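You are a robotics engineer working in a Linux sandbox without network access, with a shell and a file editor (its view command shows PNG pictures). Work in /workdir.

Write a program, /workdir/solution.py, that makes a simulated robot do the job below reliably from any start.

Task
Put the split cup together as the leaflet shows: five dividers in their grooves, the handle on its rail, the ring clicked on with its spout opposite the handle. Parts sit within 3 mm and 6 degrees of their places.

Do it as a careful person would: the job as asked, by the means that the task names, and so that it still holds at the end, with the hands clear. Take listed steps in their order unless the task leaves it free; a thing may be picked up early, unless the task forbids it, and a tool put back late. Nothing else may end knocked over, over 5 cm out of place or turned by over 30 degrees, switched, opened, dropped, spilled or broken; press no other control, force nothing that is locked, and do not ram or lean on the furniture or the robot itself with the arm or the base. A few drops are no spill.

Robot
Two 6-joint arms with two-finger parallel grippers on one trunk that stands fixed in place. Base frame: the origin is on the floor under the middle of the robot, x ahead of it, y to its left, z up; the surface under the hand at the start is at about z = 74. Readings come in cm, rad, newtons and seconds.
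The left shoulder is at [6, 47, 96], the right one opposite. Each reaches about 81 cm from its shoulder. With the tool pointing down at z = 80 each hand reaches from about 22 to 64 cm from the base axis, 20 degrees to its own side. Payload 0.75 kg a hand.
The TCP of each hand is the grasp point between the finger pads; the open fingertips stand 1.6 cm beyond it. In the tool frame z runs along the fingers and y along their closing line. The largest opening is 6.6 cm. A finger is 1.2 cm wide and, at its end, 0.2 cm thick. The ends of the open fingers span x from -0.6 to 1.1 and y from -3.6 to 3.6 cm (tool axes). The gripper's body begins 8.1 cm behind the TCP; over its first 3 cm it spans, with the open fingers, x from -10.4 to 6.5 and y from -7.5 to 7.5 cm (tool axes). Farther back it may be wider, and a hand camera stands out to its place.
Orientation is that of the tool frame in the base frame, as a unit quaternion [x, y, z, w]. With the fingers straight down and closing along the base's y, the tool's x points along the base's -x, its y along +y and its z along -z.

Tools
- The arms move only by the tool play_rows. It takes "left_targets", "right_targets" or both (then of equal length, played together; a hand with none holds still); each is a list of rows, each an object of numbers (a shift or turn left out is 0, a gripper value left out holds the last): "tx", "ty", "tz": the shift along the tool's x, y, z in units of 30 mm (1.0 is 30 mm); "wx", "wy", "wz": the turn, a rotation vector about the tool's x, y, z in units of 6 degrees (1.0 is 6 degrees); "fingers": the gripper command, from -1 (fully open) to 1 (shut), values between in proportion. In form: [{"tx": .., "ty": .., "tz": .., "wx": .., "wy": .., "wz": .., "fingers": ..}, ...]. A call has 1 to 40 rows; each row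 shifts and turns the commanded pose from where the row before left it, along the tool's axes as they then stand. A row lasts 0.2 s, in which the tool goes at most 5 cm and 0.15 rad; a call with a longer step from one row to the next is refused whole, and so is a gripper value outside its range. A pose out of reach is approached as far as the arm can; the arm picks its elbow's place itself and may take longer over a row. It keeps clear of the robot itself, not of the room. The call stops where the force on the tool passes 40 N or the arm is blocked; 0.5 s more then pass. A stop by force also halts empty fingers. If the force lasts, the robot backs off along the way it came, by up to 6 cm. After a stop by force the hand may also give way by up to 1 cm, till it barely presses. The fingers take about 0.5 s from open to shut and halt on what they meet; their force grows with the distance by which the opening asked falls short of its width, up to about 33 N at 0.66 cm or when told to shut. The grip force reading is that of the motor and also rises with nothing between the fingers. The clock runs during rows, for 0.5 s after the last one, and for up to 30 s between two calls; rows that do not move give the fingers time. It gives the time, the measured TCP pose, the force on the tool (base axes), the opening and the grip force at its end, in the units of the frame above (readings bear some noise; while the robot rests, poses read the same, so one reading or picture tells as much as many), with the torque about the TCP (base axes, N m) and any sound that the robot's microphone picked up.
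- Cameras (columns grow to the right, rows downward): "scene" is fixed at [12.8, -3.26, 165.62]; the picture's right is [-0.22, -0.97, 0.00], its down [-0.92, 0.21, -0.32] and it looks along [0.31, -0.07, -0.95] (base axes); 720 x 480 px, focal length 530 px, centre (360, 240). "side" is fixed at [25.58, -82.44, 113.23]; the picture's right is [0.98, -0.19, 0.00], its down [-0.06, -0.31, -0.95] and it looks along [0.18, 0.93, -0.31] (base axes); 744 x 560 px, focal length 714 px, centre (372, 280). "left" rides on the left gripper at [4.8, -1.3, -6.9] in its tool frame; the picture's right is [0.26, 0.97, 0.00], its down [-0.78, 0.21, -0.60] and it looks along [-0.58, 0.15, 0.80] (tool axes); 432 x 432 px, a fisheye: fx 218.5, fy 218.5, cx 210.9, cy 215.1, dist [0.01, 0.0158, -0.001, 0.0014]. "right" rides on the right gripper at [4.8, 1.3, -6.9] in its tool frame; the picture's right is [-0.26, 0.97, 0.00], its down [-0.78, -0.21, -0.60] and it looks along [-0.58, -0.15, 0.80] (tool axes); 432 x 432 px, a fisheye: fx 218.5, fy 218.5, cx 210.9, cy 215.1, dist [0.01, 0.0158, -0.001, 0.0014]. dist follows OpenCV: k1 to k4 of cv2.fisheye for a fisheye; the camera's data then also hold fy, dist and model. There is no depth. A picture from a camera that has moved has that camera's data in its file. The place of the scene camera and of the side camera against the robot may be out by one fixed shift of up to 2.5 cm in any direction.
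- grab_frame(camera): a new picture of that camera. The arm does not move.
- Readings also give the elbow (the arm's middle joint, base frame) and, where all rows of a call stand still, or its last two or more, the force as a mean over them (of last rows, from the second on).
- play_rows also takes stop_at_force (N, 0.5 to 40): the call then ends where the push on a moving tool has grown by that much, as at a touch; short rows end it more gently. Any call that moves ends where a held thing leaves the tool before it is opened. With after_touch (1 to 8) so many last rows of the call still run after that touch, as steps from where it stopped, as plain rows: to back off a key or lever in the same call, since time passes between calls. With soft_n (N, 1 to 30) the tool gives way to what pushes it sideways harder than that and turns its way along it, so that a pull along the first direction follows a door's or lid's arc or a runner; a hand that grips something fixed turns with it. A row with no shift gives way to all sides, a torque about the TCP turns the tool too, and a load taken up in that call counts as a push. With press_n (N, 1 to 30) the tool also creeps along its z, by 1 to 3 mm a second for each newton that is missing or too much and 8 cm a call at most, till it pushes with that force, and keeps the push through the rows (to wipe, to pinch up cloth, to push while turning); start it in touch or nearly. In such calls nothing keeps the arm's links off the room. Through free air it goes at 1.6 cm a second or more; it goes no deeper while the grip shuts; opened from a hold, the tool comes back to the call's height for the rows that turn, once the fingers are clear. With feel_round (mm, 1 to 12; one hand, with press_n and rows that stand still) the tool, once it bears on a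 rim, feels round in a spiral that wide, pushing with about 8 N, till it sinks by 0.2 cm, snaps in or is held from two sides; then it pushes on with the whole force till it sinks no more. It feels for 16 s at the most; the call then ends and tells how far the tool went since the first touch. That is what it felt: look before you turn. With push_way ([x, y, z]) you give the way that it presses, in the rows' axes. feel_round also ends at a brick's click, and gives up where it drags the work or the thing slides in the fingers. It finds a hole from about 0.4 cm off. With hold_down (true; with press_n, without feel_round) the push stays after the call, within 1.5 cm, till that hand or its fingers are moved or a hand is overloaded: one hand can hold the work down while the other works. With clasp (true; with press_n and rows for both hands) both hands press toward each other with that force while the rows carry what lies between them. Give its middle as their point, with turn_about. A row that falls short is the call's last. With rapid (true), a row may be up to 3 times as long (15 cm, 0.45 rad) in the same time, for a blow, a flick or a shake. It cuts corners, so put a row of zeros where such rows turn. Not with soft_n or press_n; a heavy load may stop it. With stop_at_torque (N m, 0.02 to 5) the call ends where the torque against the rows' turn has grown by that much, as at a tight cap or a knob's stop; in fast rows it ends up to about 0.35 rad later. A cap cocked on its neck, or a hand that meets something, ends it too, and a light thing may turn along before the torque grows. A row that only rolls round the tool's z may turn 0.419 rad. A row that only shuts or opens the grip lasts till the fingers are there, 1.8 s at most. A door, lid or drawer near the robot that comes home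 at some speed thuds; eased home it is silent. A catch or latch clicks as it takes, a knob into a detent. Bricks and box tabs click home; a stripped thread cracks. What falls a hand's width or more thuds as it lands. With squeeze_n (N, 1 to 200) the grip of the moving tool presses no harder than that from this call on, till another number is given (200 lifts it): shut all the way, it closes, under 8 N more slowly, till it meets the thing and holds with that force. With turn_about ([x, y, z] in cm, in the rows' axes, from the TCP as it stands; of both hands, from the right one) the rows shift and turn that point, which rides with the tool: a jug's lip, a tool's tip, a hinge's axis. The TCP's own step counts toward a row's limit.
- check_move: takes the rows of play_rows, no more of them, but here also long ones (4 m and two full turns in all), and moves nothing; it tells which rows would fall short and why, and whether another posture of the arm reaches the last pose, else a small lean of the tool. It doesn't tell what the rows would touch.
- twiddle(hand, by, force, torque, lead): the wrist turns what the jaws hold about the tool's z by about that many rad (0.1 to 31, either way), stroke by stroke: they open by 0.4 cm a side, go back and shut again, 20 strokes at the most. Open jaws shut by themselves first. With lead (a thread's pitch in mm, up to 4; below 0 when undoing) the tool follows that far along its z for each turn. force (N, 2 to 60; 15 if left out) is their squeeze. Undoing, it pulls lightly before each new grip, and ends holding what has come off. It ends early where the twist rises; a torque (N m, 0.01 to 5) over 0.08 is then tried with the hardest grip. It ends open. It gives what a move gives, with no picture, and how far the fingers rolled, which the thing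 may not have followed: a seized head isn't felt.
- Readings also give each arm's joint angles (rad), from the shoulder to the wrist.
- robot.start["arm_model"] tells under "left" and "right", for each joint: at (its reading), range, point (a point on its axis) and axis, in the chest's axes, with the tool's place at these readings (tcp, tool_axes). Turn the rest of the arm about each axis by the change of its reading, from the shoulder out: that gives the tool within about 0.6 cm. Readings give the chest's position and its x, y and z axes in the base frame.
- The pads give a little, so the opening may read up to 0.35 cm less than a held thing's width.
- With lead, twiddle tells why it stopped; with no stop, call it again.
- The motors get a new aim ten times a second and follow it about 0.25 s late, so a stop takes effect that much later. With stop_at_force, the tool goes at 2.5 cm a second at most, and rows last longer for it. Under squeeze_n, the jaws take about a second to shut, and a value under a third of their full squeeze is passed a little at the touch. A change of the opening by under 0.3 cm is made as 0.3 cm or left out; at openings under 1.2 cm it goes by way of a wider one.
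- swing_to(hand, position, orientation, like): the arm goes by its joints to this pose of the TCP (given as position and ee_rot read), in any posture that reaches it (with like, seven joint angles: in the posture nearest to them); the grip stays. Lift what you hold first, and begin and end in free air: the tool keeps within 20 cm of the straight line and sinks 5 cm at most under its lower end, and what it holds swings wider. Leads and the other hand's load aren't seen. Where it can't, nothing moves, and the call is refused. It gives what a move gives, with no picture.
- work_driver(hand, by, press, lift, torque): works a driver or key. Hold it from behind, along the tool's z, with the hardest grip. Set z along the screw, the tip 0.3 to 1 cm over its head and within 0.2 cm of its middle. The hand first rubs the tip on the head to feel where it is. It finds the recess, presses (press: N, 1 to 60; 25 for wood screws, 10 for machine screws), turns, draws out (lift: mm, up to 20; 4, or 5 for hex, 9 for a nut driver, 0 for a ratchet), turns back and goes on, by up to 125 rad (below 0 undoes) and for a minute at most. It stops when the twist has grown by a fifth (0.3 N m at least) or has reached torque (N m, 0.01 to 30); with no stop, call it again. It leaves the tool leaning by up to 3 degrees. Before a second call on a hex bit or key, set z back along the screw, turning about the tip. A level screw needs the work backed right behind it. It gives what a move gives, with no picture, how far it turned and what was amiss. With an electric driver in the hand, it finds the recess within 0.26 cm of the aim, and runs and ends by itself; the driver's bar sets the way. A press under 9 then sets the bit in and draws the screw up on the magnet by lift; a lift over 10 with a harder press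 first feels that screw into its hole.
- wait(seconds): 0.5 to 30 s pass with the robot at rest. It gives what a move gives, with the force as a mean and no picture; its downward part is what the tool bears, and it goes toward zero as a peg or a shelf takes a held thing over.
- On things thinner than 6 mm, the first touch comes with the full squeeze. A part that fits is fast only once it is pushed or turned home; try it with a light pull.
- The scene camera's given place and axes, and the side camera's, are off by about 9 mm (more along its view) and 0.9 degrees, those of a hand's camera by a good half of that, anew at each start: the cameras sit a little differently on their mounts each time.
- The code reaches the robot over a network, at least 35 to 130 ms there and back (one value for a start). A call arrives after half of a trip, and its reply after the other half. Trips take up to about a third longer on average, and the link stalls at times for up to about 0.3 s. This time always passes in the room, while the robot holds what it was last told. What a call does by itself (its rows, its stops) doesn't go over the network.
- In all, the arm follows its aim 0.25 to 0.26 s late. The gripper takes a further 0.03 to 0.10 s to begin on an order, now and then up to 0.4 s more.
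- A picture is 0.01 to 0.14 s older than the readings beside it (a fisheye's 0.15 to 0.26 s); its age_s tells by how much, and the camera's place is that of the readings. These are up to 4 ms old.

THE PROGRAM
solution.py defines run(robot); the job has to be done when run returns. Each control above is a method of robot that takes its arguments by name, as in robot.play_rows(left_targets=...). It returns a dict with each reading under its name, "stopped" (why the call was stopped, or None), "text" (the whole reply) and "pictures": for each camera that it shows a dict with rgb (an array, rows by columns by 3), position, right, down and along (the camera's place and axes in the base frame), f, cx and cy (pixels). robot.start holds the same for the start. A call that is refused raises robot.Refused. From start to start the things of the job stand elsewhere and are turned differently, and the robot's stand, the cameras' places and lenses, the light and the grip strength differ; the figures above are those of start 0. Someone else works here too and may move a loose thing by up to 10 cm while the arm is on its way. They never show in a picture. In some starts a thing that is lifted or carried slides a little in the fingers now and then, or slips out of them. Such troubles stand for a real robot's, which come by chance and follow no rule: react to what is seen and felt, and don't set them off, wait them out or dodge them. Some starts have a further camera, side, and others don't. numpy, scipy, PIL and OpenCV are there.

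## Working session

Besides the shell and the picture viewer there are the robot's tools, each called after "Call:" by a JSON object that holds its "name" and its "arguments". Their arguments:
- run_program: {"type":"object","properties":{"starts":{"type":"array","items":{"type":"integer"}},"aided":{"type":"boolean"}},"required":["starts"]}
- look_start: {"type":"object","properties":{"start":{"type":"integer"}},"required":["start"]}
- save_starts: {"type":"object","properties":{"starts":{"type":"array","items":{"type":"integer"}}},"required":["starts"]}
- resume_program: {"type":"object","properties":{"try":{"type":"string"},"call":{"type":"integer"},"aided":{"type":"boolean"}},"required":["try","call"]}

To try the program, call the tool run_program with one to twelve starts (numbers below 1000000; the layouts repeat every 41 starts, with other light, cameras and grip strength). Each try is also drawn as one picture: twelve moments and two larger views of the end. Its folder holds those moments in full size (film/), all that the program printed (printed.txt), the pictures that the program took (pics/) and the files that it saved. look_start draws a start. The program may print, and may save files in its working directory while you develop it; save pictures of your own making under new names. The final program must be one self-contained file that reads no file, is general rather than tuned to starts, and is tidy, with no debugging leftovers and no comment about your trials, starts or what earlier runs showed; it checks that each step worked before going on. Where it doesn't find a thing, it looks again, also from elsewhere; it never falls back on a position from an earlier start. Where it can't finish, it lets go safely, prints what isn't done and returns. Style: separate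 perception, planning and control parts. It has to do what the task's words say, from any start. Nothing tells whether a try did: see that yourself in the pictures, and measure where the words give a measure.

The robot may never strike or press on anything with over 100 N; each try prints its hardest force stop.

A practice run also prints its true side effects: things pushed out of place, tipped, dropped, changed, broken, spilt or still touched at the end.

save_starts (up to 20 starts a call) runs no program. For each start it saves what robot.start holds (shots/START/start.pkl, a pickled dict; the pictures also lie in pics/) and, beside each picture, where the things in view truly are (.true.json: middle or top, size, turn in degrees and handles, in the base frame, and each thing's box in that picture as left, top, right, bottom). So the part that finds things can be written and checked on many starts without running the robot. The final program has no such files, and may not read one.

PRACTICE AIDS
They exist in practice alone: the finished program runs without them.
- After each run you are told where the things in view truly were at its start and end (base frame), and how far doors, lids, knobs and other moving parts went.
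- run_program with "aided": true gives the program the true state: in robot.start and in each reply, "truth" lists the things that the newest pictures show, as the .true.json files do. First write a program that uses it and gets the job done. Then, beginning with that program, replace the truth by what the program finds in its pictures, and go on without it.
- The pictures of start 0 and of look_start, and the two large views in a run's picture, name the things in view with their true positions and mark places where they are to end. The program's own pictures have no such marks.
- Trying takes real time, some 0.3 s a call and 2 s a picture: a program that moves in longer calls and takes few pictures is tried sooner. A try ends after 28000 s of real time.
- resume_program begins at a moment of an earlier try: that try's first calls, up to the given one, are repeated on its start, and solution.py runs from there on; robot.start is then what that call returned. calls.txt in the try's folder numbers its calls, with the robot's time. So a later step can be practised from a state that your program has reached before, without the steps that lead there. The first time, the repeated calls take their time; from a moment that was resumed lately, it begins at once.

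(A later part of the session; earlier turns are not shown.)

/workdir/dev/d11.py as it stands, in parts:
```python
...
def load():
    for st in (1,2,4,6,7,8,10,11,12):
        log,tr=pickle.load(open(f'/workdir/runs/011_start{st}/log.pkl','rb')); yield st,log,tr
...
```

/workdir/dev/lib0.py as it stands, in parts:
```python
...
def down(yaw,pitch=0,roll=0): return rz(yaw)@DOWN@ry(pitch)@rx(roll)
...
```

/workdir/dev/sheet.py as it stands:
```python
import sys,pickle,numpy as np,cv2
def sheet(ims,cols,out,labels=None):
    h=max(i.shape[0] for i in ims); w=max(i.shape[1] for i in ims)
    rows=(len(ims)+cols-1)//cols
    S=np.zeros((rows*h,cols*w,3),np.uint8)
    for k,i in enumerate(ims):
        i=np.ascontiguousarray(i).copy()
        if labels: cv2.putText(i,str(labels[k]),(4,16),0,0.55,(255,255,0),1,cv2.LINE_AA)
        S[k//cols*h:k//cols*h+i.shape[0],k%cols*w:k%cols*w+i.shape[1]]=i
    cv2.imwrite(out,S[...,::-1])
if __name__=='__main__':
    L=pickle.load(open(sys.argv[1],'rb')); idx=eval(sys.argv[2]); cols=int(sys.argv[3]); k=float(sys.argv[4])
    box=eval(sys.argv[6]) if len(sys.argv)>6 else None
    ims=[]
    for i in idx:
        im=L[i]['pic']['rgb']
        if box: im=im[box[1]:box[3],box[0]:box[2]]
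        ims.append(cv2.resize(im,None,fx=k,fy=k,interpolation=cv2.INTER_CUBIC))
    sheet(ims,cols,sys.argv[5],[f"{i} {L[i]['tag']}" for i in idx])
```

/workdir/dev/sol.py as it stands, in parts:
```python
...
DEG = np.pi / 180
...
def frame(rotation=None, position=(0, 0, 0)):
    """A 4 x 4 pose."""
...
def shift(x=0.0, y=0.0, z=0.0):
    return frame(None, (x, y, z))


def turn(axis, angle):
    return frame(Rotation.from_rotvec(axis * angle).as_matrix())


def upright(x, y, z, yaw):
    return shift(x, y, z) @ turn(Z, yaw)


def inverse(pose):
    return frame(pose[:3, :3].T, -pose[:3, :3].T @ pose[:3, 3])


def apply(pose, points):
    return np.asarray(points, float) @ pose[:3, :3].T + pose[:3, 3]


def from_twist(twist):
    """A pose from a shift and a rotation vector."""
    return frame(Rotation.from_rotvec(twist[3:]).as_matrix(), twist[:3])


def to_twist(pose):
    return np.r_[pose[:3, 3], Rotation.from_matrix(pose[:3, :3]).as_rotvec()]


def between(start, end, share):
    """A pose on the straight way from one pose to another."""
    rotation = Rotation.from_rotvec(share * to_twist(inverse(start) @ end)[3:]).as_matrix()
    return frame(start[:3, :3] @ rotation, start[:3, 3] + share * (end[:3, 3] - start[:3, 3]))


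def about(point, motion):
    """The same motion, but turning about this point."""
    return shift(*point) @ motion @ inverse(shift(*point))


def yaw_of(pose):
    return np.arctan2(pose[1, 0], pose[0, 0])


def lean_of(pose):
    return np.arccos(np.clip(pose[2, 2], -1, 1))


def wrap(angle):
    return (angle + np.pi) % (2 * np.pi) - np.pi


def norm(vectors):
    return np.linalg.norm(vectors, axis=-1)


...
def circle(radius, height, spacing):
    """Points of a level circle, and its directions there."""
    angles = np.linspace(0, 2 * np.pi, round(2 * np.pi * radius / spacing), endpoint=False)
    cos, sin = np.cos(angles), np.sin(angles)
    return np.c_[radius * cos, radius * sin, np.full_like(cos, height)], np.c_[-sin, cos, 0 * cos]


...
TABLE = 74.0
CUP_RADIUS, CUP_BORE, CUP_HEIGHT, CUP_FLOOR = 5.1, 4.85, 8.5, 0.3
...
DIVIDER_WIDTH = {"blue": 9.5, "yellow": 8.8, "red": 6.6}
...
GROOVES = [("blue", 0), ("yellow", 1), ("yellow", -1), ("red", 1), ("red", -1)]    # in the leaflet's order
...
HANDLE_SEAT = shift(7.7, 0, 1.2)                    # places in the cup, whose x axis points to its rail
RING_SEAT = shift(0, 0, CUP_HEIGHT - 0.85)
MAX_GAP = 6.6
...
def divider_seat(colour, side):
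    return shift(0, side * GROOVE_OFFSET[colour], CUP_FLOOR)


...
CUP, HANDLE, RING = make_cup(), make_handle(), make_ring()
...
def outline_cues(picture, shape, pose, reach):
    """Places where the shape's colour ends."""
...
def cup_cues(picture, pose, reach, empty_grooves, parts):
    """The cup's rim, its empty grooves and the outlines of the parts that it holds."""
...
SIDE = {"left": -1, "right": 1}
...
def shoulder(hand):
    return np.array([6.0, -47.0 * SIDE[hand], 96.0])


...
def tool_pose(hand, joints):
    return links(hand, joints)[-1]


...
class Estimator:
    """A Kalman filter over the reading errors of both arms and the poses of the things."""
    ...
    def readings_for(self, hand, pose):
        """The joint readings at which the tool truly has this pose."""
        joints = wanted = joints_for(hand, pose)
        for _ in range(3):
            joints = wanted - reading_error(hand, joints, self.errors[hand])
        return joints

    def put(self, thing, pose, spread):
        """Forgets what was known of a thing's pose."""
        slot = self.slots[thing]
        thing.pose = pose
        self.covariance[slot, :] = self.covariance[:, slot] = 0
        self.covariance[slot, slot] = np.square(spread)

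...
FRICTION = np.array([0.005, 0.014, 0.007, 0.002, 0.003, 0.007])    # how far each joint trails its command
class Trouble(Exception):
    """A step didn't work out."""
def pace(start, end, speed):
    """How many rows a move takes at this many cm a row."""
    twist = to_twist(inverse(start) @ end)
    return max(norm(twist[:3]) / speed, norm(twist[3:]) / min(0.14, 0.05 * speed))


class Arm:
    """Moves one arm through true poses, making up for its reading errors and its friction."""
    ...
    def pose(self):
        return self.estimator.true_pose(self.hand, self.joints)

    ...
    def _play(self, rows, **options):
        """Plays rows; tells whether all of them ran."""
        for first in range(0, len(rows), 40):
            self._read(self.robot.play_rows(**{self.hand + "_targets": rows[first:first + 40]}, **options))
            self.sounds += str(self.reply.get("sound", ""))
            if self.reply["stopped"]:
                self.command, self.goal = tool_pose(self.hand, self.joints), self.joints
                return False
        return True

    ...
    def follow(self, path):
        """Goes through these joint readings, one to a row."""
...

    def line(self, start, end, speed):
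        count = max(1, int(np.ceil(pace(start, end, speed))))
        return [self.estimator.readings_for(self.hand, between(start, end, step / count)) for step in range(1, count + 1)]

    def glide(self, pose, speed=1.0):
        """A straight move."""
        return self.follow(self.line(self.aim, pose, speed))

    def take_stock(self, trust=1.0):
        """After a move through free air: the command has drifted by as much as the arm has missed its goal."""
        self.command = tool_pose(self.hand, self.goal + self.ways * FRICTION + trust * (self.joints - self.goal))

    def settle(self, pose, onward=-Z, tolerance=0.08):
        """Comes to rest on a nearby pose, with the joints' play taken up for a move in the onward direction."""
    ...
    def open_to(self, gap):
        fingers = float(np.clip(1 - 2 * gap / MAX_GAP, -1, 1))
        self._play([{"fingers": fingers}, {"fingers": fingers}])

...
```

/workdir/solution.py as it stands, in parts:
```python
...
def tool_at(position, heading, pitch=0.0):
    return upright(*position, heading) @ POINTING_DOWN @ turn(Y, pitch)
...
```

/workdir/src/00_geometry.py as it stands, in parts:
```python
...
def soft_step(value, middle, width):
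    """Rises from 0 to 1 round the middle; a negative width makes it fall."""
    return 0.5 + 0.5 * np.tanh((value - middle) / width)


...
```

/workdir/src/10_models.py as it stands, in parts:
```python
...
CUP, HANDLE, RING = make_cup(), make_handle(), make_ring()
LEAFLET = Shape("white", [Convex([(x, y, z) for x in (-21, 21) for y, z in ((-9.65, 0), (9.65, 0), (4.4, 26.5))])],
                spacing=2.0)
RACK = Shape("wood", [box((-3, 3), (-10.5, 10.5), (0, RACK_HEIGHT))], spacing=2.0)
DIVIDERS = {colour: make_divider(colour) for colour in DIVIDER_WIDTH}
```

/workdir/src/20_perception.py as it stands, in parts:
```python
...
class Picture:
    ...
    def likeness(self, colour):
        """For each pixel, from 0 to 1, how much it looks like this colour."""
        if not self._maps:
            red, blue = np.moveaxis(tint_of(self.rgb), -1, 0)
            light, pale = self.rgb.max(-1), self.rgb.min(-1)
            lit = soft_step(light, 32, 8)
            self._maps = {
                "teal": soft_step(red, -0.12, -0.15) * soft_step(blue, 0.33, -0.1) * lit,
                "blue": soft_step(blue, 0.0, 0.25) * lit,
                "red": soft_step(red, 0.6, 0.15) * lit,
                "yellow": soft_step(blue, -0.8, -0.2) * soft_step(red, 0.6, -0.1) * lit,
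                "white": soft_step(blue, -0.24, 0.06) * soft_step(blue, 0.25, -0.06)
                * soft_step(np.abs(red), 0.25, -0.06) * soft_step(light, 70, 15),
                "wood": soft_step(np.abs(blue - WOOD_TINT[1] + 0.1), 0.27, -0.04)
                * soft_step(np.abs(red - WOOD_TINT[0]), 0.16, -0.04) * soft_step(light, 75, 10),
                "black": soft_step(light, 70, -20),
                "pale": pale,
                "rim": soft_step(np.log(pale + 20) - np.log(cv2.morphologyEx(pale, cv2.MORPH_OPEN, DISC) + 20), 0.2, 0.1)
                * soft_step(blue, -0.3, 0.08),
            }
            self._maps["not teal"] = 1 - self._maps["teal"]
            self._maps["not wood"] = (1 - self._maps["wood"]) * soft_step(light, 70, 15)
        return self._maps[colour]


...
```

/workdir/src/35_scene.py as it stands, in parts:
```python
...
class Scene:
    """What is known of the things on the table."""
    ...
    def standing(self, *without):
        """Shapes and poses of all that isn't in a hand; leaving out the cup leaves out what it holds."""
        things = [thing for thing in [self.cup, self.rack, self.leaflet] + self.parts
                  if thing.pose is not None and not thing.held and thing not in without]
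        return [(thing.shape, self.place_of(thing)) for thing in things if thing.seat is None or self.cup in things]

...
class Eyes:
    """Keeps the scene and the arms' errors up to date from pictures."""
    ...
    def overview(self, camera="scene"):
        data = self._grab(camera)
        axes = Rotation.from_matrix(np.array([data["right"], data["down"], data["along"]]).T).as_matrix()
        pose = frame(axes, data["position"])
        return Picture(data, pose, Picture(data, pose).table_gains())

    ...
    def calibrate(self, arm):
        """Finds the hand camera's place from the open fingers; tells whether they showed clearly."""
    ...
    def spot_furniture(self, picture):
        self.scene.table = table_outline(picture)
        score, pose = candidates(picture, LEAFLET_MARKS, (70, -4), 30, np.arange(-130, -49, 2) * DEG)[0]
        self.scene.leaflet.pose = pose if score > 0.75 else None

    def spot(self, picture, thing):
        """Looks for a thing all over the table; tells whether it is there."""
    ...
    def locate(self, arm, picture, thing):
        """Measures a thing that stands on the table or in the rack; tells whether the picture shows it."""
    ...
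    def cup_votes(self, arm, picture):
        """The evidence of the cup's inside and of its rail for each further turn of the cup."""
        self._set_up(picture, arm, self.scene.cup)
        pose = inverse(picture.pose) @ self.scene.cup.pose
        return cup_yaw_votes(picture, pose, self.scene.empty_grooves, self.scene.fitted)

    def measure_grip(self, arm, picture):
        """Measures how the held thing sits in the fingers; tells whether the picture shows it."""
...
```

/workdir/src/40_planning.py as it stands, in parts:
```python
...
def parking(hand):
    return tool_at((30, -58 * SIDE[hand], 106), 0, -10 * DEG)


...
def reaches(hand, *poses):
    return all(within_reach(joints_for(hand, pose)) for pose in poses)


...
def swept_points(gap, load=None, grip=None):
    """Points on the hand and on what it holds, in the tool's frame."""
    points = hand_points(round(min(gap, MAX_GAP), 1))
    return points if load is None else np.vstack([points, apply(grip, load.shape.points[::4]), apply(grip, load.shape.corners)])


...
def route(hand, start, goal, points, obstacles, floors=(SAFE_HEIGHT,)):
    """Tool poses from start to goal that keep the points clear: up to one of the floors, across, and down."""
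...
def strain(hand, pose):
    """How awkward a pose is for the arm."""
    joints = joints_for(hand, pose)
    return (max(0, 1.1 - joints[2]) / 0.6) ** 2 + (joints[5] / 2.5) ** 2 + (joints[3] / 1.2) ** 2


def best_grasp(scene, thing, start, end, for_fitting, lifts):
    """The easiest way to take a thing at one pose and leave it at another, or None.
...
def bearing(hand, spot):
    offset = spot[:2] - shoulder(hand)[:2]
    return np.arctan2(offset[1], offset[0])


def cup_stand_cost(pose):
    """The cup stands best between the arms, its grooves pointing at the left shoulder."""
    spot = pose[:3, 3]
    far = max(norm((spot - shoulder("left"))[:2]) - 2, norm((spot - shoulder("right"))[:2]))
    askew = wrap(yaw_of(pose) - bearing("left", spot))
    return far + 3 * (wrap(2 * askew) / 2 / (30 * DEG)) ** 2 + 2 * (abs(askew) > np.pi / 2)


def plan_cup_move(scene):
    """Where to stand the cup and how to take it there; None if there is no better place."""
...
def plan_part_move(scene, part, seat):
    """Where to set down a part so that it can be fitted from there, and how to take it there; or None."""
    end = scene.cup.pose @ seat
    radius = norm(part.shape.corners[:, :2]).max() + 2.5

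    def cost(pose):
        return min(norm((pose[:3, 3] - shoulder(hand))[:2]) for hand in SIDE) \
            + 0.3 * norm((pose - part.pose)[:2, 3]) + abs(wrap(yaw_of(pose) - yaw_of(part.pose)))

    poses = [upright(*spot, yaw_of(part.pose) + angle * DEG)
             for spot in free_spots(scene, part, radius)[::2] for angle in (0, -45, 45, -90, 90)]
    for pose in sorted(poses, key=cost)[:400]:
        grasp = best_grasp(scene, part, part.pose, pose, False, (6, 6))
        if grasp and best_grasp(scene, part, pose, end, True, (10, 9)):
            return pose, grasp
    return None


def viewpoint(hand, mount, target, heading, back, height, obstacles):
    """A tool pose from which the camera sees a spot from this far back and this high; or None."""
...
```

```bash
cd /workdir; python3 - <<'E'
def sub(f,a,b,n=1):
    s=open(f).read(); assert a in s,(f,a); open(f,'w').write(s.replace(a,b,n))
c='src/50_control.py'
sub(c,'''    def line(self, start, end, speed):
        count = max(1, int(np.ceil(pace(start, end, speed))))
        return [self.estimator.readings_for(self.hand, between(start, end, step / count)) for step in range(1, count + 1)]

    def glide(self, pose, speed=1.0):
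        """A straight move."""
        return self.follow(self.line(self.aim, pose, speed))
''','''    def glide(self, poses, speed, eased=False):
        """Goes through these poses on straight lines, at this many cm a row."""
        poses = [self.aim] + list(poses)
        marks = np.cumsum([0] + [pace(a, b, speed) + 1e-6 for a, b in zip(poses, poses[1:])])
        shares = np.linspace(0, 1, int(marks[-1] * (1.3 if eased else 1)) + 3)[1:]
        if eased:
            shares = shares - 0.6 * np.sin(2 * np.pi * shares) / (2 * np.pi)
        places = np.interp(shares * marks[-1], marks, np.arange(len(poses))).clip(0, len(poses) - 1 - 1e-9)
        return self.follow([self.estimator.readings_for(self.hand, between(poses[int(at)], poses[int(at) + 1], at % 1))
                            for at in places])

    @property
    def lag(self):
        """How far the tool stays above its goal, as when something is in its way."""
        return (self.pose - self.aim)[2, 3]

    def press(self, force, seconds):
        """Pushes straight down."""
        way = (self.pose[:3, :3].T @ -Z).tolist()
        self._play([{"tz": 0.0}] * round(seconds / 0.2), press_n=force, push_way=way)
        self.command, self.goal = tool_pose(self.hand, self.joints + self.ways * FRICTION), self.joints
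''')
sub(c,'''            if self.reply["stopped"]:''','''            heard(self.reply)  #D
            if self.reply["stopped"]:''')
E
cat > src/60_task.py <<'E'
# ======================================================================================
# The job
# ======================================================================================

CLOSE_LOOK = 2.6        # height above a grasp of the last look


def bottom_miss(shape, pose, wanted):
    """How far the foot of a shape is, sideways, from where it should be."""
    foot = shape.corners[shape.corners[:, 2] < 0.01]
    if shape is HANDLE:
        foot = foot[foot[:, 0] < -1.5]
    return np.abs((apply(pose, foot) - apply(wanted, foot))[:, :2]).max(0)


class Job:
    def __init__(self, robot):
        self.scene = Scene()
        self.estimator = Estimator([self.scene.cup] + self.scene.parts)
        self.eyes = Eyes(robot, self.scene, self.estimator)
        self.arms = {hand: Arm(robot, hand, self.estimator) for hand in SIDE}
        self.rail_seen = False

    # ---- moving ----

    def travel(self, arm, goal, ignoring=(), floors=(SAFE_HEIGHT,)):
        points = swept_points(arm.gap, arm.load, arm.grip)
        poses = route(arm.hand, arm.aim, goal, points, self.scene.standing(*ignoring), floors)
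        if poses is None:
            raise Trouble("there is no clear way")
        if not arm.glide(poses[1:], 2.5 if arm.load else 3.5, eased=True):
            raise Trouble("the arm was stopped: " + arm.reply["stopped"])
        arm.take_stock()

    def park(self, arm):
        if norm((arm.aim - parking(arm.hand))[:3, 3]) > 6:
            self.travel(arm, parking(arm.hand))

    def use(self, hand):
        """The arm that works next; the other one makes way."""
        for other in self.arms.values():
            if other.hand != hand:
                self.park(other)
        return self.arms[hand]

    # ---- looking ----

    def prepare(self):
        for arm in self.arms.values():
            arm.open_to(MAX_GAP)
            views = [None, parking(arm.hand)] + [tool_at((30, y * -SIDE[arm.hand], 102), 0, 0) for y in (35, 25, 45)]
            for view in views:
                if view is not None:
                    self.travel(arm, view)
                if self.eyes.calibrate(arm):
                    break
            else:
                raise Trouble("the %s hand's camera doesn't show its fingers" % arm.hand)
            self.park(arm)
        picture = self.eyes.overview()
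        self.eyes.spot_furniture(picture)
        for thing in (self.scene.rack, self.scene.cup, self.scene.ring, self.scene.handle):
            if not self.eyes.spot(picture, thing):
                raise Trouble("the %s can't be found" % thing.name)

    def find(self, arm, thing):
        picture = self.eyes.picture(arm)
        if not self.eyes.locate(arm, picture, thing):
            raise Trouble("the %s isn't where it was" % thing.name)
        return picture

    def view(self, thing, heading, back, height, hands=SIDE):
        """Takes a hand's camera to look at a thing along a heading; gives the arm, or None."""
        obstacles = self.scene.standing()
        poses = {hand: viewpoint(hand, self.estimator.mounts[hand], thing.pose[:3, 3], heading, back, height, obstacles)
                 for hand in hands}
        hand = min((hand for hand in poses if poses[hand] is not None), key=lambda h: strain(h, poses[h]), default=None)
        if hand is None:
            return None
        arm = self.use(hand)
        self.travel(arm, poses[hand])
        return arm

    def examine_cup(self):
        """Makes sure of the cup's turn by looking along its grooves from the side of its rail."""
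        cup, inside, rail = self.scene.cup, np.zeros(360), np.zeros(360)
        for detour in (0, 0, 180, 60, 0, -60, 0, 120, 0):
            heading = yaw_of(cup.pose) + (180 + detour) * DEG
            arm = self.view(cup, heading, 8, 23) or self.view(cup, heading + np.pi, 8, 23)
            if arm is None:
                continue
            latest = self.eyes.cup_votes(arm, self.find(arm, cup))
            turned = round(yaw_of(cup.pose) / DEG)
            inside, rail = inside + np.roll(latest[0], turned), rail + np.roll(latest[1], turned)
            best = int((inside + rail).argmax())
            change = wrap((best - turned) * DEG)
            note('examine', best, turned, latest[0][(best - turned) % 360], rail[best], rail[best - 180])  #D
            if abs(change) > 4 * DEG:
                self.estimator.put(cup, cup.pose @ turn(Z, change), STANDING * [1, 1, 1, 1, 1, 0.2])
            if latest[0][(best - turned) % 360] > 2.3:
                self.rail_seen = rail[best] - rail[best - 180] > 0.3
                return
        raise Trouble("the cup's grooves can't be made out")

    # ---- taking and leaving ----

    def neighbours(self, thing):
        """What the fingers come close to when they take a thing."""
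        return [thing] if thing.slot is None else [self.scene.rack] + self.scene.dividers

    def take(self, thing, grasp):
        arm = self.use(grasp.hand)
        arm.open_to(MAX_GAP if not thing.seen_close else grasp.opening)
        far_look = height = max(SAFE_HEIGHT + 3.5 - (thing.pose @ grasp.pose)[2, 3], 6)
        for _ in range(7):
            self.travel(arm, shift(z=height) @ thing.pose @ grasp.pose, self.neighbours(thing) if height == CLOSE_LOOK else ())
            self.find(arm, thing)
            goal = thing.pose @ grasp.pose
            miss = norm((goal - arm.pose)[:2, 3]) + 3 * norm(to_twist(inverse(arm.pose) @ goal)[3:])
            note('approach', thing.name, height, miss)  #D
            if not reaches(arm.hand, goal) or miss > 8:
                raise Trouble("the %s has to be taken another way" % thing.name)
            if height == CLOSE_LOOK and miss < 0.6:
                break
            height = CLOSE_LOOK if miss < 2 else far_look
            if abs(arm.gap - grasp.opening) > 0.4:
                arm.open_to(grasp.opening)
        else:
            raise Trouble("the hand doesn't come to rest over the " + thing.name)
        if not arm.glide([shift(z=CLOSE_LOOK - 0.4) @ goal, goal], 0.8) or arm.lag > 0.7:
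            raise Trouble("the fingers landed on something")
        grip = inverse(arm.pose) @ thing.pose
        arm.open_to(0)
        note('shut', thing.name, arm.gap, arm.lag, to_twist(grip @ grasp.pose))  #D
        if not max(grasp.width - 0.4, 0.07) < arm.gap < grasp.width + 0.4:
            arm.open_to(grasp.opening)
            raise Trouble("the fingers missed the " + thing.name)
        slid = to_twist(grip @ grasp.pose) * [1, 0, 1, 0, 1, 0]
        arm.load, arm.grip, thing.held = thing, from_twist(slid) @ inverse(grasp.pose), True

    def lift(self, arm, height, speed=1.0):
        if not arm.glide([shift(z=height) @ arm.aim], speed, eased=True):
            raise Trouble("the arm was stopped: " + arm.reply["stopped"])

    def let_go(self, arm, opening, rise):
        thing = arm.load
        self.estimator.put(thing, arm.pose @ arm.grip, STANDING * [0.4, 0.4, 1, 1, 1, 0.3])
        arm.open_to(opening)
        arm.load, thing.held = None, False
        self.lift(arm, rise)
        arm.take_stock()

    def move_thing(self, thing, place, grasp):
        """Carries a thing low over the table and stands it somewhere else."""
        self.take(thing, grasp)
        arm = self.arms[grasp.hand]
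        self.lift(arm, 1.8)
        self.eyes.measure_grip(arm, self.eyes.picture(arm))
        self.travel(arm, shift(z=1.8) @ place @ inverse(arm.grip), floors=TABLE + np.array([1.8, 4.5, 7.5, 10.5]))
        self.eyes.measure_grip(arm, self.eyes.picture(arm))
        arm.glide([shift(z=1.2) @ place @ inverse(arm.grip), shift(z=-0.25) @ place @ inverse(arm.grip)], 0.4)
        note('set down', arm.lag, (arm.pose @ arm.grip)[2, 3])  #D
        self.let_go(arm, grasp.opening, 4)
        self.estimator.put(thing, upright(*thing.pose[:2, 3], TABLE, yaw_of(thing.pose)), STANDING * [0.4, 0.4, 1, 1, 1, 0.3])
        self.find(arm, thing)

    def stand_cup(self):
        plan = plan_cup_move(self.scene)
        note('cup plan', plan and (plan[0], plan[1].hand, plan[1].cost), cup_stand_cost(self.scene.cup.pose), plan and cup_stand_cost(plan[0]))  #D
        if plan is None:
            raise Trouble("there is no place for the cup")
        if cup_stand_cost(plan[0]) < cup_stand_cost(self.scene.cup.pose) - 3:
            self.move_thing(self.scene.cup, *plan)

    # ---- fitting parts into the cup ----

    def observe_fitting(self, arm):
        """Measures the cup and the held part; gives the part's pose in the cup's frame."""
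        picture = self.eyes.picture(arm)
        if not self.eyes.measure_grip(arm, picture):
            raise Trouble("the %s can't be seen in the fingers" % arm.load.name)
        if not self.eyes.locate(arm, picture, self.scene.cup):
            raise Trouble("the cup isn't where it was")
        return inverse(self.scene.cup.pose) @ arm.pose @ arm.grip

    def tool_for(self, arm, pose):
        """The tool's pose that brings the held part to this pose in the cup's frame."""
        return self.scene.cup.pose @ pose @ inverse(arm.grip)

    def hover(self, arm, pose, tolerance):
        """Brings the held part to rest over the cup, within a tolerance along the cup's x and y."""
        for rise in (2.5, 0.7):
            self.travel(arm, shift(z=rise) @ self.tool_for(arm, pose))
            self.observe_fitting(arm)
        for attempt in range(6):
            goal = self.tool_for(arm, pose)
            if norm((goal - arm.aim)[:2, 3]) > 1.5:
                self.travel(arm, shift(z=2.5) @ goal)
            arm.settle(goal)
            now = self.observe_fitting(arm)
            miss = bottom_miss(arm.load.shape, now, pose)
            note('hover', miss, now[2, 3] - pose[2, 3])  #D
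            if (miss < np.array(tolerance) * (1 + 0.2 * attempt)).all():
                return
        raise Trouble("the %s doesn't come to rest over its place" % arm.load.name)

    def feed(self, arm, poses, speed):
        if not arm.glide([self.tool_for(arm, pose) for pose in poses], speed):
            raise Trouble("the arm was stopped: " + arm.reply["stopped"])

    def enter(self, arm, way, tolerance, is_in):
        """Leads the held part along its way into the cup, again if it doesn't go in."""
        for _ in range(4):
            self.hover(arm, way[0], tolerance)
            self.feed(arm, way[1:], 0.25)
            now = self.observe_fitting(arm)
            note('entered', arm.lag, to_twist(inverse(way[-1]) @ now), bottom_miss(arm.load.shape, now, way[-1]))  #D
            if is_in(now):
                return
            self.lift(arm, way[0][2, 3] - way[-1][2, 3] + 1)
        raise Trouble("the %s doesn't go in" % arm.load.name)

    def fit_divider(self, groove):
        colour, scene = groove[0], self.scene
        options = [(divider, seat, best_grasp(scene, divider, divider.pose, scene.cup.pose @ seat, True, (10, 11)))
                   for divider in scene.dividers if divider.shape.colour == colour and divider.seat is None
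                   for seat in (divider_seat(*groove), divider_seat(*groove) @ turn(Z, np.pi))]
        options = [option for option in options if option[2]]
        if not options:
            raise Trouble("no %s divider is in reach" % colour)
        divider, seat, grasp = min(options, key=lambda option: option[2].cost)
        arm = self.arms[grasp.hand]
        self.take(divider, grasp)
        self.lift(arm, 2.5, 0.5)
        divider.slot = None
        self.lift(arm, 7.5, 1.5)
        arm.take_stock()
        ahead = -np.sign(arm.grip[0, 0])
        width = DIVIDER_WIDTH[colour]

        def leaning(outward, height, share):
            return shift(z=height - CUP_FLOOR) @ seat @ shift(ahead * outward) \
                @ about((ahead * width / 2, 0, 0), turn(Y, ahead * share * 1.2 / width))

        way = [leaning(*step) for step in ((-0.3, 9.3, 1), (-0.3, 7.7, 1), (0.12, 7.5, 1), (0.12, 6.8, 0.5), (0.03, 5.8, 0))]
        self.enter(arm, way, (0.2, 0.12),
                   lambda now: abs(now[2, 3] - way[-1][2, 3]) < 0.5 and bottom_miss(divider.shape, now, way[-1])[1] < 0.3)
        self.feed(arm, [way[-1], shift(z=0.2) @ seat], 0.5)
        note('down', arm.lag, arm.force)  #D
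        self.let_go(arm, 0.9, 3)
        divider.seat, scene.filled[groove] = seat, divider

    def pick_for_fitting(self, part, seat):
        scene = self.scene
        if not part.seen_close:
            hand = min(SIDE, key=lambda hand: norm((part.pose[:3, 3] - shoulder(hand))[:2]))
            arm = self.view(part, bearing(hand, part.pose[:3, 3]), 8, 21, [hand])
            if arm:
                self.find(arm, part)
        grasp = best_grasp(scene, part, part.pose, scene.cup.pose @ seat, True, (10, 9))
        if grasp is None:
            plan = plan_part_move(scene, part, seat)
            if plan is None:
                raise Trouble("the %s is out of reach" % part.name)
            self.move_thing(part, *plan)
            grasp = best_grasp(scene, part, part.pose, scene.cup.pose @ seat, True, (10, 9))
        self.take(part, grasp)
        arm = self.arms[grasp.hand]
        self.lift(arm, 2)
        return arm

    def fit_handle(self):
        handle = self.scene.handle
        arm = self.pick_for_fitting(handle, HANDLE_SEAT)
        way = [shift(outward, 0, height - HANDLE_SEAT[2, 3]) @ HANDLE_SEAT
               for outward, height in ((0.25, 9.2), (0.25, 8.0), (-0.12, 7.7), (-0.05, 7.0), (0, 5.6))]
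        self.enter(arm, way, (0.15, 0.07),
                   lambda now: abs(now[2, 3] - way[-1][2, 3]) < 0.5 and (bottom_miss(HANDLE, now, way[-1]) < 0.3).all())
        self.feed(arm, [way[-1], shift(z=-0.2) @ HANDLE_SEAT], 0.5)
        note('down', arm.lag, arm.force)  #D
        self.let_go(arm, 3.2, 5)
        handle.seat = HANDLE_SEAT

    def fit_ring(self):
        ring = self.scene.ring
        arm = self.pick_for_fitting(ring, RING_SEAT)
        ahead = -np.sign(arm.grip[0, 1])

        def leaning(outward, height, share):
            return shift(0, ahead * outward, height) @ about((0, ahead * 5.2, 0), turn(X, -ahead * share * 9 * DEG))

        way = [leaning(*step) for step in ((0.35, 9.3, 1), (0.35, 8.1, 1), (-0.2, 8.05, 1), (-0.15, 7.9, 0.4), (0, 7.6, 0))]
        self.enter(arm, way, (0.12, 0.2), lambda now: (bottom_miss(RING, now, way[-1]) < 0.3).all())
        for force in (10, 20, 30):
            arm.press(force, 2.0)
            note('pressed', force, arm.force, to_twist(self.observe_fitting(arm)), arm.sounds)  #D
        self.let_go(arm, 2.6, 5)
        ring.seat = RING_SEAT

    def assemble(self):
        self.prepare()
        self.examine_cup()
        self.stand_cup()
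        for groove in GROOVES:
            self.fit_divider(groove)
        self.fit_handle()
        self.fit_ring()
        for arm in self.arms.values():
            self.park(arm)


def run(robot):
    job = Job(robot)
    try:
        job.assemble()
    except Trouble as trouble:
        print("Not done:", trouble)
E
cat > dev/build.py <<'E'
import glob,sys,re
def source(debug=True):
    s=''.join(open(f).read() for f in sorted(glob.glob('/workdir/src/*.py')))
    if not debug: s=''.join(l for l in s.splitlines(True) if not l.rstrip().endswith('#D'))
    return s.rstrip()+'\n'
if __name__=='__main__':
    open('/workdir/dev/sol.py','w').write(source()+'\ndef note(*a,**k): pass\ndef heard(*a): pass\n')
    if len(sys.argv)>1:
        if sys.argv[1]=='final': open('/workdir/solution.py','w').write(source(False))
        else: open('/workdir/solution.py','w').write(source()+'\n\n'+''.join(open('/workdir/dev/'+f).read() for f in sys.argv[1:]))
E
cat > dev/h_log.py <<'E'
import pickle,traceback,os,time
LOG=open('log.txt','w'); STATE=dict(n=0,calls=0,t=0,truth={}); REC=[]
def _fmt(a):
    if isinstance(a,Fit): return f'[sup {a.support:.2f} n {a.count}]'
    if isinstance(a,np.ndarray) and a.shape==(4,4): return '(%.2f %.2f %.2f yaw %.1f lean %.1f)'%(*a[:3,3],yaw_of(a)/DEG,lean_of(a)/DEG)
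    if isinstance(a,np.ndarray) and a.shape==(6,): return '<%.2f %.2f %.2f | %.1f %.1f %.1f>'%(*a[:3],*a[3:]/DEG)
    if isinstance(a,np.ndarray): return str(a.round(2).tolist())
    if isinstance(a,(float,np.floating)): return f'{a:.2f}'
    if isinstance(a,(tuple,list)): return ' '.join(map(_fmt,a))
    return str(a)
def note(*a,picture=None,thing=None,eyes=None):
    tag=''
    if picture is not None:
        f=[x for x in a if isinstance(x,Fit)][0]; STATE['n']+=1; tag=f" #{STATE['n']}"; k=2
        cues=cup_cues(picture,f.pose,2.,eyes.scene.empty_grooves,eyes.scene.fitted) if thing is eyes.scene.cup else outline_cues(picture,thing.shape,f.pose,2.)
        im=cv2.resize(np.clip(picture.rgb,0,255).astype(np.uint8),None,fx=k,fy=k,interpolation=cv2.INTER_CUBIC)
        for c in cues:
            hit=((c.scores>.2)&(abs(c.offsets)<1.2)).any(1)
            for (x,y),h in zip(c.lines.pixels,hit): cv2.circle(im,(int(((x+.5)*k-.5)*8),int(((y+.5)*k-.5)*8)),7,(0,255,0) if h else (255,0,255),-1,cv2.LINE_AA,3)
        cv2.imwrite(f"v{STATE['n']:03d}.jpg",im[...,::-1],[1,88])
    LOG.write(f"c{STATE['calls']} "+_fmt(a)+tag+'\n'); LOG.flush()
def heard(r):
    keys=[k for k in r if 'sound' in k or 'hear' in k or 'micro' in k]
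    if keys or r['stopped']: note('REPLY',r['stopped'],{k:r[k] for k in keys})
    elif any(w in r['text'] for w in ('click','thud','sound')): note('TEXT',r['text'][-300:])
class Recorder:
    def __init__(s,robot): s.robot=robot; s.start=robot.start; s.Refused=robot.Refused
    def __getattr__(s,name):
        def call(**kw):
            STATE['calls']+=1; r=getattr(s.robot,name)(**kw); STATE['t']=r.get('t',STATE['t'])
            REC.append((name,{k:v for k,v in r.items() if k!='pictures' or name=='grab_frame'}))
            if name=='grab_frame' and r.get('truth'):
                for t in r['truth']:
                    key=t['name']; v=(*t['centre'],t['yaw'],t['tilt']); old=STATE['truth'].setdefault(key,[])
                    if v not in old and 'leaflet' not in key:
                        if old: note('   TRUTH',key,str(v))
                        old.append(v)
            return r
        return call
_run=run
def run(robot):
    t=time.process_time()
    try: _run(Recorder(robot))
    except Exception: print(traceback.format_exc()[-900:])
    print('calls',STATE['calls'],'t',STATE['t'],'cpu',round(time.process_time()-t))
    pickle.dump(({k:v for k,v in robot.start.items()},REC),open('rec.pkl','wb'))
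E
cd dev; python3 build.py h_log.py; python3 -c "import sol"
```

```text
(no output)
```

Call:
{"name": "run_program", "arguments": {"starts": [0], "aided": true}}

```text
start 0: the program ran to its end; ended at 135 s after 88 calls; force stops 0; side effects: split medium2 is still touched; picture: runs/012_start0/film.png
truly, at the start (base frame, cm): split cup middle [35.2, -11.7, 78.2], turned -19.0 degrees; blue divider middle [38.4, 7.7, 78.5], turned -112.0 degrees; yellow divider middle [46.3, 4.4, 78.5], turned -112.0 degrees; yellow divider middle [30.8, 10.8, 78.5], turned -112.0 degrees; red divider middle [34.5, 9.3, 78.5], turned -112.0 degrees; red divider middle [42.3, 6.1, 78.5], turned -112.0 degrees; cup handle middle [47.2, -7.8, 76.9], turned 14.0 degrees; spout ring middle [42.1, -28.7, 75.3], turned 179.0 degrees; divider rack middle [38.5, 7.7, 75.1], turned -112.0 degrees; split cup leaflet middle [70.7, -7.2, 87.3], turned -70.0 degrees
truly, at the end (base frame, cm): split cup middle [28.0, -1.8, 78.2], turned -71.0 degrees; blue divider middle [27.8, -1.3, 78.4], turned -71.0 degrees; yellow divider middle [46.3, 4.4, 78.5], turned -112.0 degrees; yellow divider middle [29.4, -0.7, 84.2], turned -71.0 degrees; red divider middle [34.5, 9.3, 78.5], turned -112.0 degrees; red divider middle [42.3, 6.1, 78.5], turned -112.0 degrees; cup handle middle [47.2, -7.8, 76.9], turned 14.0 degrees; spout ring middle [42.1, -28.7, 75.3], turned 179.0 degrees; divider rack middle [38.5, 7.7, 75.1], turned -112.0 degrees; red painting middle [32.6, 55.0, 74.8], turned -96.0 degrees; purple painting middle [45.6, 55.0, 74.8], turned -82.0 degrees; split cup leaflet middle [70.7, -7.2, 87.3], turned -70.0 degrees
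Not done: the yellow divider can't be seen in the fingers
calls 88 t 135.0 cpu 12
```

```bash
cd /workdir; cat > dev/show.py <<'E'
import sys,cv2,glob
from sheet import sheet
d=glob.glob('/workdir/runs/'+sys.argv[1])[0]; idx=eval(sys.argv[2]); k=float(sys.argv[3]) if len(sys.argv)>3 else .6
box=eval(sys.argv[4]) if len(sys.argv)>4 else (120,0,760,640)
ims=[cv2.resize(cv2.imread(f'{d}/v{i:03d}.jpg')[box[1]:box[3],box[0]:box[2],::-1],None,fx=k,fy=k,interpolation=cv2.INTER_AREA) for i in idx]
sheet(ims,min(len(ims),max(1,1600//ims[0].shape[1])),'/workdir/view/a.png',list(idx))
E
cat runs/012_start0/log.txt
```

```text
c3    TRUTH yellow divider (30.8, 10.8, 78.5, -112.0, 2)
c3    TRUTH red divider (42.3, 6.1, 78.5, -112.0, 2)
c3 mount left [sup 0.99 n 169]
c7 mount right [sup 0.97 n 168]
c9 rack 0.89 (38.00 8.75 74.00 yaw -112.0 lean 0.0)
c9 spot cup [sup 0.97 n 203]
c9 spot ring [sup 0.79 n 487]
c9 spot handle [sup 0.97 n 169]
c12 locate cup [sup 0.89 n 154] #1
c12 examine 336 -23 2.97 0.65 0.00
c12 cup plan (28.00 -2.00 74.00 yaw -65.8 lean 0.0) right 0.66 68.21 51.71
c16 locate cup [sup 0.93 n 184] #2
c16 approach cup 6 0.80
c19 locate cup [sup 0.78 n 139] #3
c19 approach cup 2.60 0.11
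c21 shut cup 0.24 -0.04 <0.10 0.05 0.01 | -0.2 0.0 0.2>
c24    TRUTH split cup (35.5, -11.8, 80.0, -23.0, 0)
c24 grip cup [sup 0.71 n 67] (0.42 -4.97 8.30 yaw -0.0 lean 179.9) #4
c27    TRUTH split cup (28.3, -2.6, 79.5, -71.0, 1)
c27 grip cup [sup 0.73 n 69] (0.42 -4.98 8.31 yaw 0.0 lean 179.8) #5
c28 set down 0.50 74.27
c32    TRUTH split cup (28.1, -2.2, 78.2, -71.0, 0)
c32 locate cup [sup 0.82 n 152] #6
c36 rack 0.89 (38.25 7.50 74.00 yaw -115.0 lean 0.0)
c36 locate blue divider [sup 0.89 n 103] #7
c36 approach blue divider 6 1.15
c40 locate blue divider [sup 0.86 n 100] #8
c40 approach blue divider 2.60 0.16
c42 shut blue divider 0.12 0.12 <0.20 0.12 0.11 | -0.2 0.3 0.2>
c47    TRUTH blue divider (27.7, -1.3, 90.9, -67.0, 7)
c47 grip blue divider [sup 0.95 n 90] (2.96 -0.05 7.03 yaw 0.2 lean 158.2) #9
c47 locate cup [sup 0.96 n 178] #10
c50    TRUTH blue divider (27.5, -1.4, 88.3, -69.0, 8)
c50 grip blue divider [sup 0.93 n 88] (2.97 -0.05 6.99 yaw 0.2 lean 158.1) #11
c50 locate cup [sup 0.88 n 178] #12
c56    TRUTH blue divider (27.8, -1.4, 87.6, -70.0, 8)
c56 grip blue divider [sup 0.96 n 91] (2.95 -0.04 6.97 yaw 0.2 lean 158.3) #13
c56 locate cup [sup 0.89 n 182] #14
c56 hover [0.03, 0.04] -0.07
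c59    TRUTH split cup (28.1, -2.0, 78.2, -70.0, 0)
c59    TRUTH blue divider (27.9, -1.5, 83.9, -70.0, 1)
c59 grip blue divider [sup 0.85 n 62] (3.16 -0.04 6.90 yaw 0.3 lean 156.7) #15
c59 locate cup [sup 0.78 n 163] #16
c59 entered 0.30 <0.26 0.02 0.20 | 0.1 -1.3 0.1> [0.26, 0.03]
c60 down 0.11 [-0.4, 0.4, 2.1]
c66    TRUTH split cup (28.0, -1.9, 78.2, -70.0, 0)
c66    TRUTH blue divider (27.8, -1.3, 78.4, -70.0, 0)
c66 rack 0.85 (38.50 7.50 74.00 yaw -112.0 lean 0.0)
c66 locate yellow divider [sup 0.82 n 89] #17
c66 approach yellow divider 6 0.79
c70 locate yellow divider [sup 0.60 n 64] #18
c70 approach yellow divider 2.60 0.24
c72 shut yellow divider 0.12 0.05 <0.18 -0.06 0.11 | 0.4 0.2 0.1>
c77    TRUTH yellow divider (28.9, -0.5, 90.6, -70.0, 8)
c77 grip yellow divider [sup 0.79 n 72] (2.95 -0.04 7.08 yaw 0.0 lean 158.0) #19
c77 locate cup [sup 0.94 n 241] #20
c80    TRUTH yellow divider (29.5, -0.3, 88.3, -71.0, 8)
c80 grip yellow divider [sup 0.87 n 81] (2.97 -0.06 7.27 yaw -0.1 lean 157.7) #21
c80 locate cup [sup 0.90 n 233] #22
c85    TRUTH yellow divider (29.3, -0.5, 88.0, -71.0, 8)
c85 grip yellow divider [sup 0.73 n 68] (2.96 -0.06 7.23 yaw -0.0 lean 157.8) #23
c85 locate cup [sup 0.86 n 234] #24
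c85 hover [0.01, 0.03] 0.01
c88    TRUTH split cup (28.0, -1.8, 78.2, -71.0, 0)
c88    TRUTH blue divider (27.8, -1.3, 78.4, -71.0, 0)
c88    TRUTH yellow divider (29.4, -0.7, 84.2, -71.0, 0)
c88 grip yellow divider [sup 0.46 n 32] (2.99 -0.06 7.19 yaw -0.0 lean 157.7) #25
```

```bash
cd /workdir/dev; python3 show.py 012_start0 "(13,14,15,18,23,25)" .8 "(160,0,800,600)"
```

```text
(no output)
```

View /workdir/view/a.png

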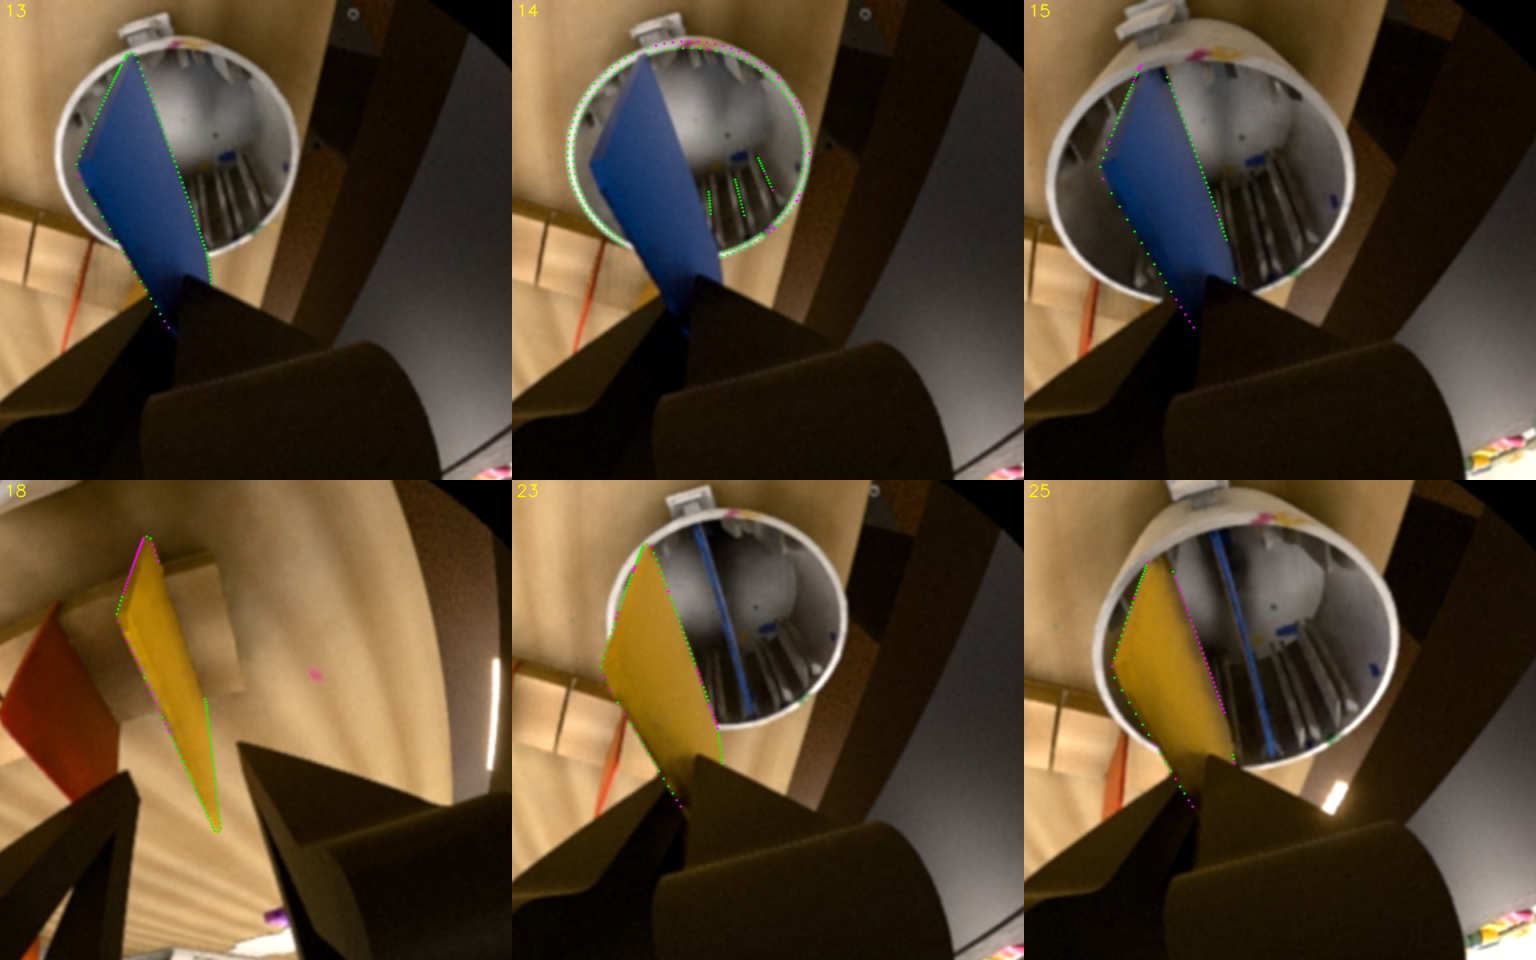

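```bash
cd /workdir; cat > dev/ed.py <<'E'
import glob
def sub(f,a,b,n=1):
    f=glob.glob('/workdir/src/'+f+'*')[0] if not f.startswith('/') else f
    s=open(f).read(); assert a in s,(f,a); open(f,'w').write(s.replace(a,b,n))
def cut(f,a,b,new):
    """replace from a up to (not including) b"""
    f=glob.glob('/workdir/src/'+f+'*')[0]; s=open(f).read(); i=s.index(a); j=s.index(b,i+1) if b else len(s); open(f,'w').write(s[:i]+new+s[j:])
E
cd dev; python3 - <<'E'
from ed import *
sub('20','"yellow": soft_step(blue, -0.8, -0.2) * soft_step(red, 0.6, -0.1) * lit','"yellow": soft_step(blue, -0.7, -0.4) * soft_step(red, 0.6, -0.1) * lit')
sub('60','''        if not self.eyes.measure_grip(arm, picture):
            raise Trouble("the %s can't be seen in the fingers" % arm.load.name)
''','''        self.eyes.measure_grip(arm, picture)
''')
h='/workdir/dev/h_log.py'
sub(h,'''        cv2.imwrite(''','''        names={id(CUP):'CUP',id(HANDLE):'HANDLE',id(RING):'RING',id(RACK):'RACK',id(LEAFLET):'LEAFLET',**{id(v):k for k,v in DIVIDERS.items()}}
        key=lambda s:names.get(id(s)) or round(2*abs(s.corners[0,1]),1)
        CASES.append(dict(n=STATE['n'],kind=a[0],rec=max(i for i,r in enumerate(REC) if r[0]=='grab_frame'),gains=dict(eyes.gains),pose=picture.pose,blockers=[(key(s),p) for s,p in picture.blockers],shape=key(thing.shape),fit=f.pose,support=f.support,empty=eyes.scene.empty_grooves,fitted=[(key(s),p) for s,p in eyes.scene.fitted]))
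        cv2.imwrite(''')
sub(h,'REC=[]','REC=[]; CASES=[]')
sub(h,'},REC),open','},REC,CASES),open')
sub(h,"if old: note(","if old and 'divider' not in key or old and STATE['calls']>9: note(")
E
python3 build.py h_log.py
```

```text
(no output)
```

Call:
{"name": "run_program", "arguments": {"starts": [0], "aided": true}}

```text
start 0: the program ran to its end; ended at 425 s after 254 calls; force stops 0; side effects: split ring is still touched; picture: runs/013_start0/film.png
truly, at the start (base frame, cm): split cup middle [35.2, -11.7, 78.2], turned -19.0 degrees; blue divider middle [38.4, 7.7, 78.5], turned -112.0 degrees; yellow divider middle [46.3, 4.4, 78.5], turned -112.0 degrees; yellow divider middle [30.8, 10.8, 78.5], turned -112.0 degrees; red divider middle [34.5, 9.3, 78.5], turned -112.0 degrees; red divider middle [42.3, 6.1, 78.5], turned -112.0 degrees; cup handle middle [47.2, -7.8, 76.9], turned 14.0 degrees; spout ring middle [42.1, -28.7, 75.3], turned 179.0 degrees; divider rack middle [38.5, 7.7, 75.1], turned -112.0 degrees; split cup leaflet middle [70.7, -7.2, 87.3], turned -70.0 degrees
truly, at the end (base frame, cm): split cup middle [27.7, -2.5, 78.2], turned -70.0 degrees; blue divider middle [27.5, -1.9, 78.4], turned -70.0 degrees; yellow divider middle [25.9, -2.5, 78.4], turned -70.0 degrees; yellow divider middle [29.1, -1.3, 78.4], turned -70.0 degrees; red divider middle [30.6, -0.7, 78.4], turned -70.0 degrees; red divider middle [24.4, -3.0, 78.4], turned -70.0 degrees; cup handle middle [30.1, -9.1, 78.1], turned -70.0 degrees; spout ring middle [27.9, -0.8, 85.1], turned -71.0 degrees; divider rack middle [38.1, 7.8, 75.1], turned -113.0 degrees; red painting middle [32.6, 55.0, 74.8], turned -96.0 degrees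; purple painting middle [45.6, 55.0, 74.8], turned -82.0 degrees; split cup leaflet middle [70.7, -7.2, 87.3], turned -70.0 degrees
Not done: the cup isn't where it was
calls 254 t 425.2 cpu 28
```

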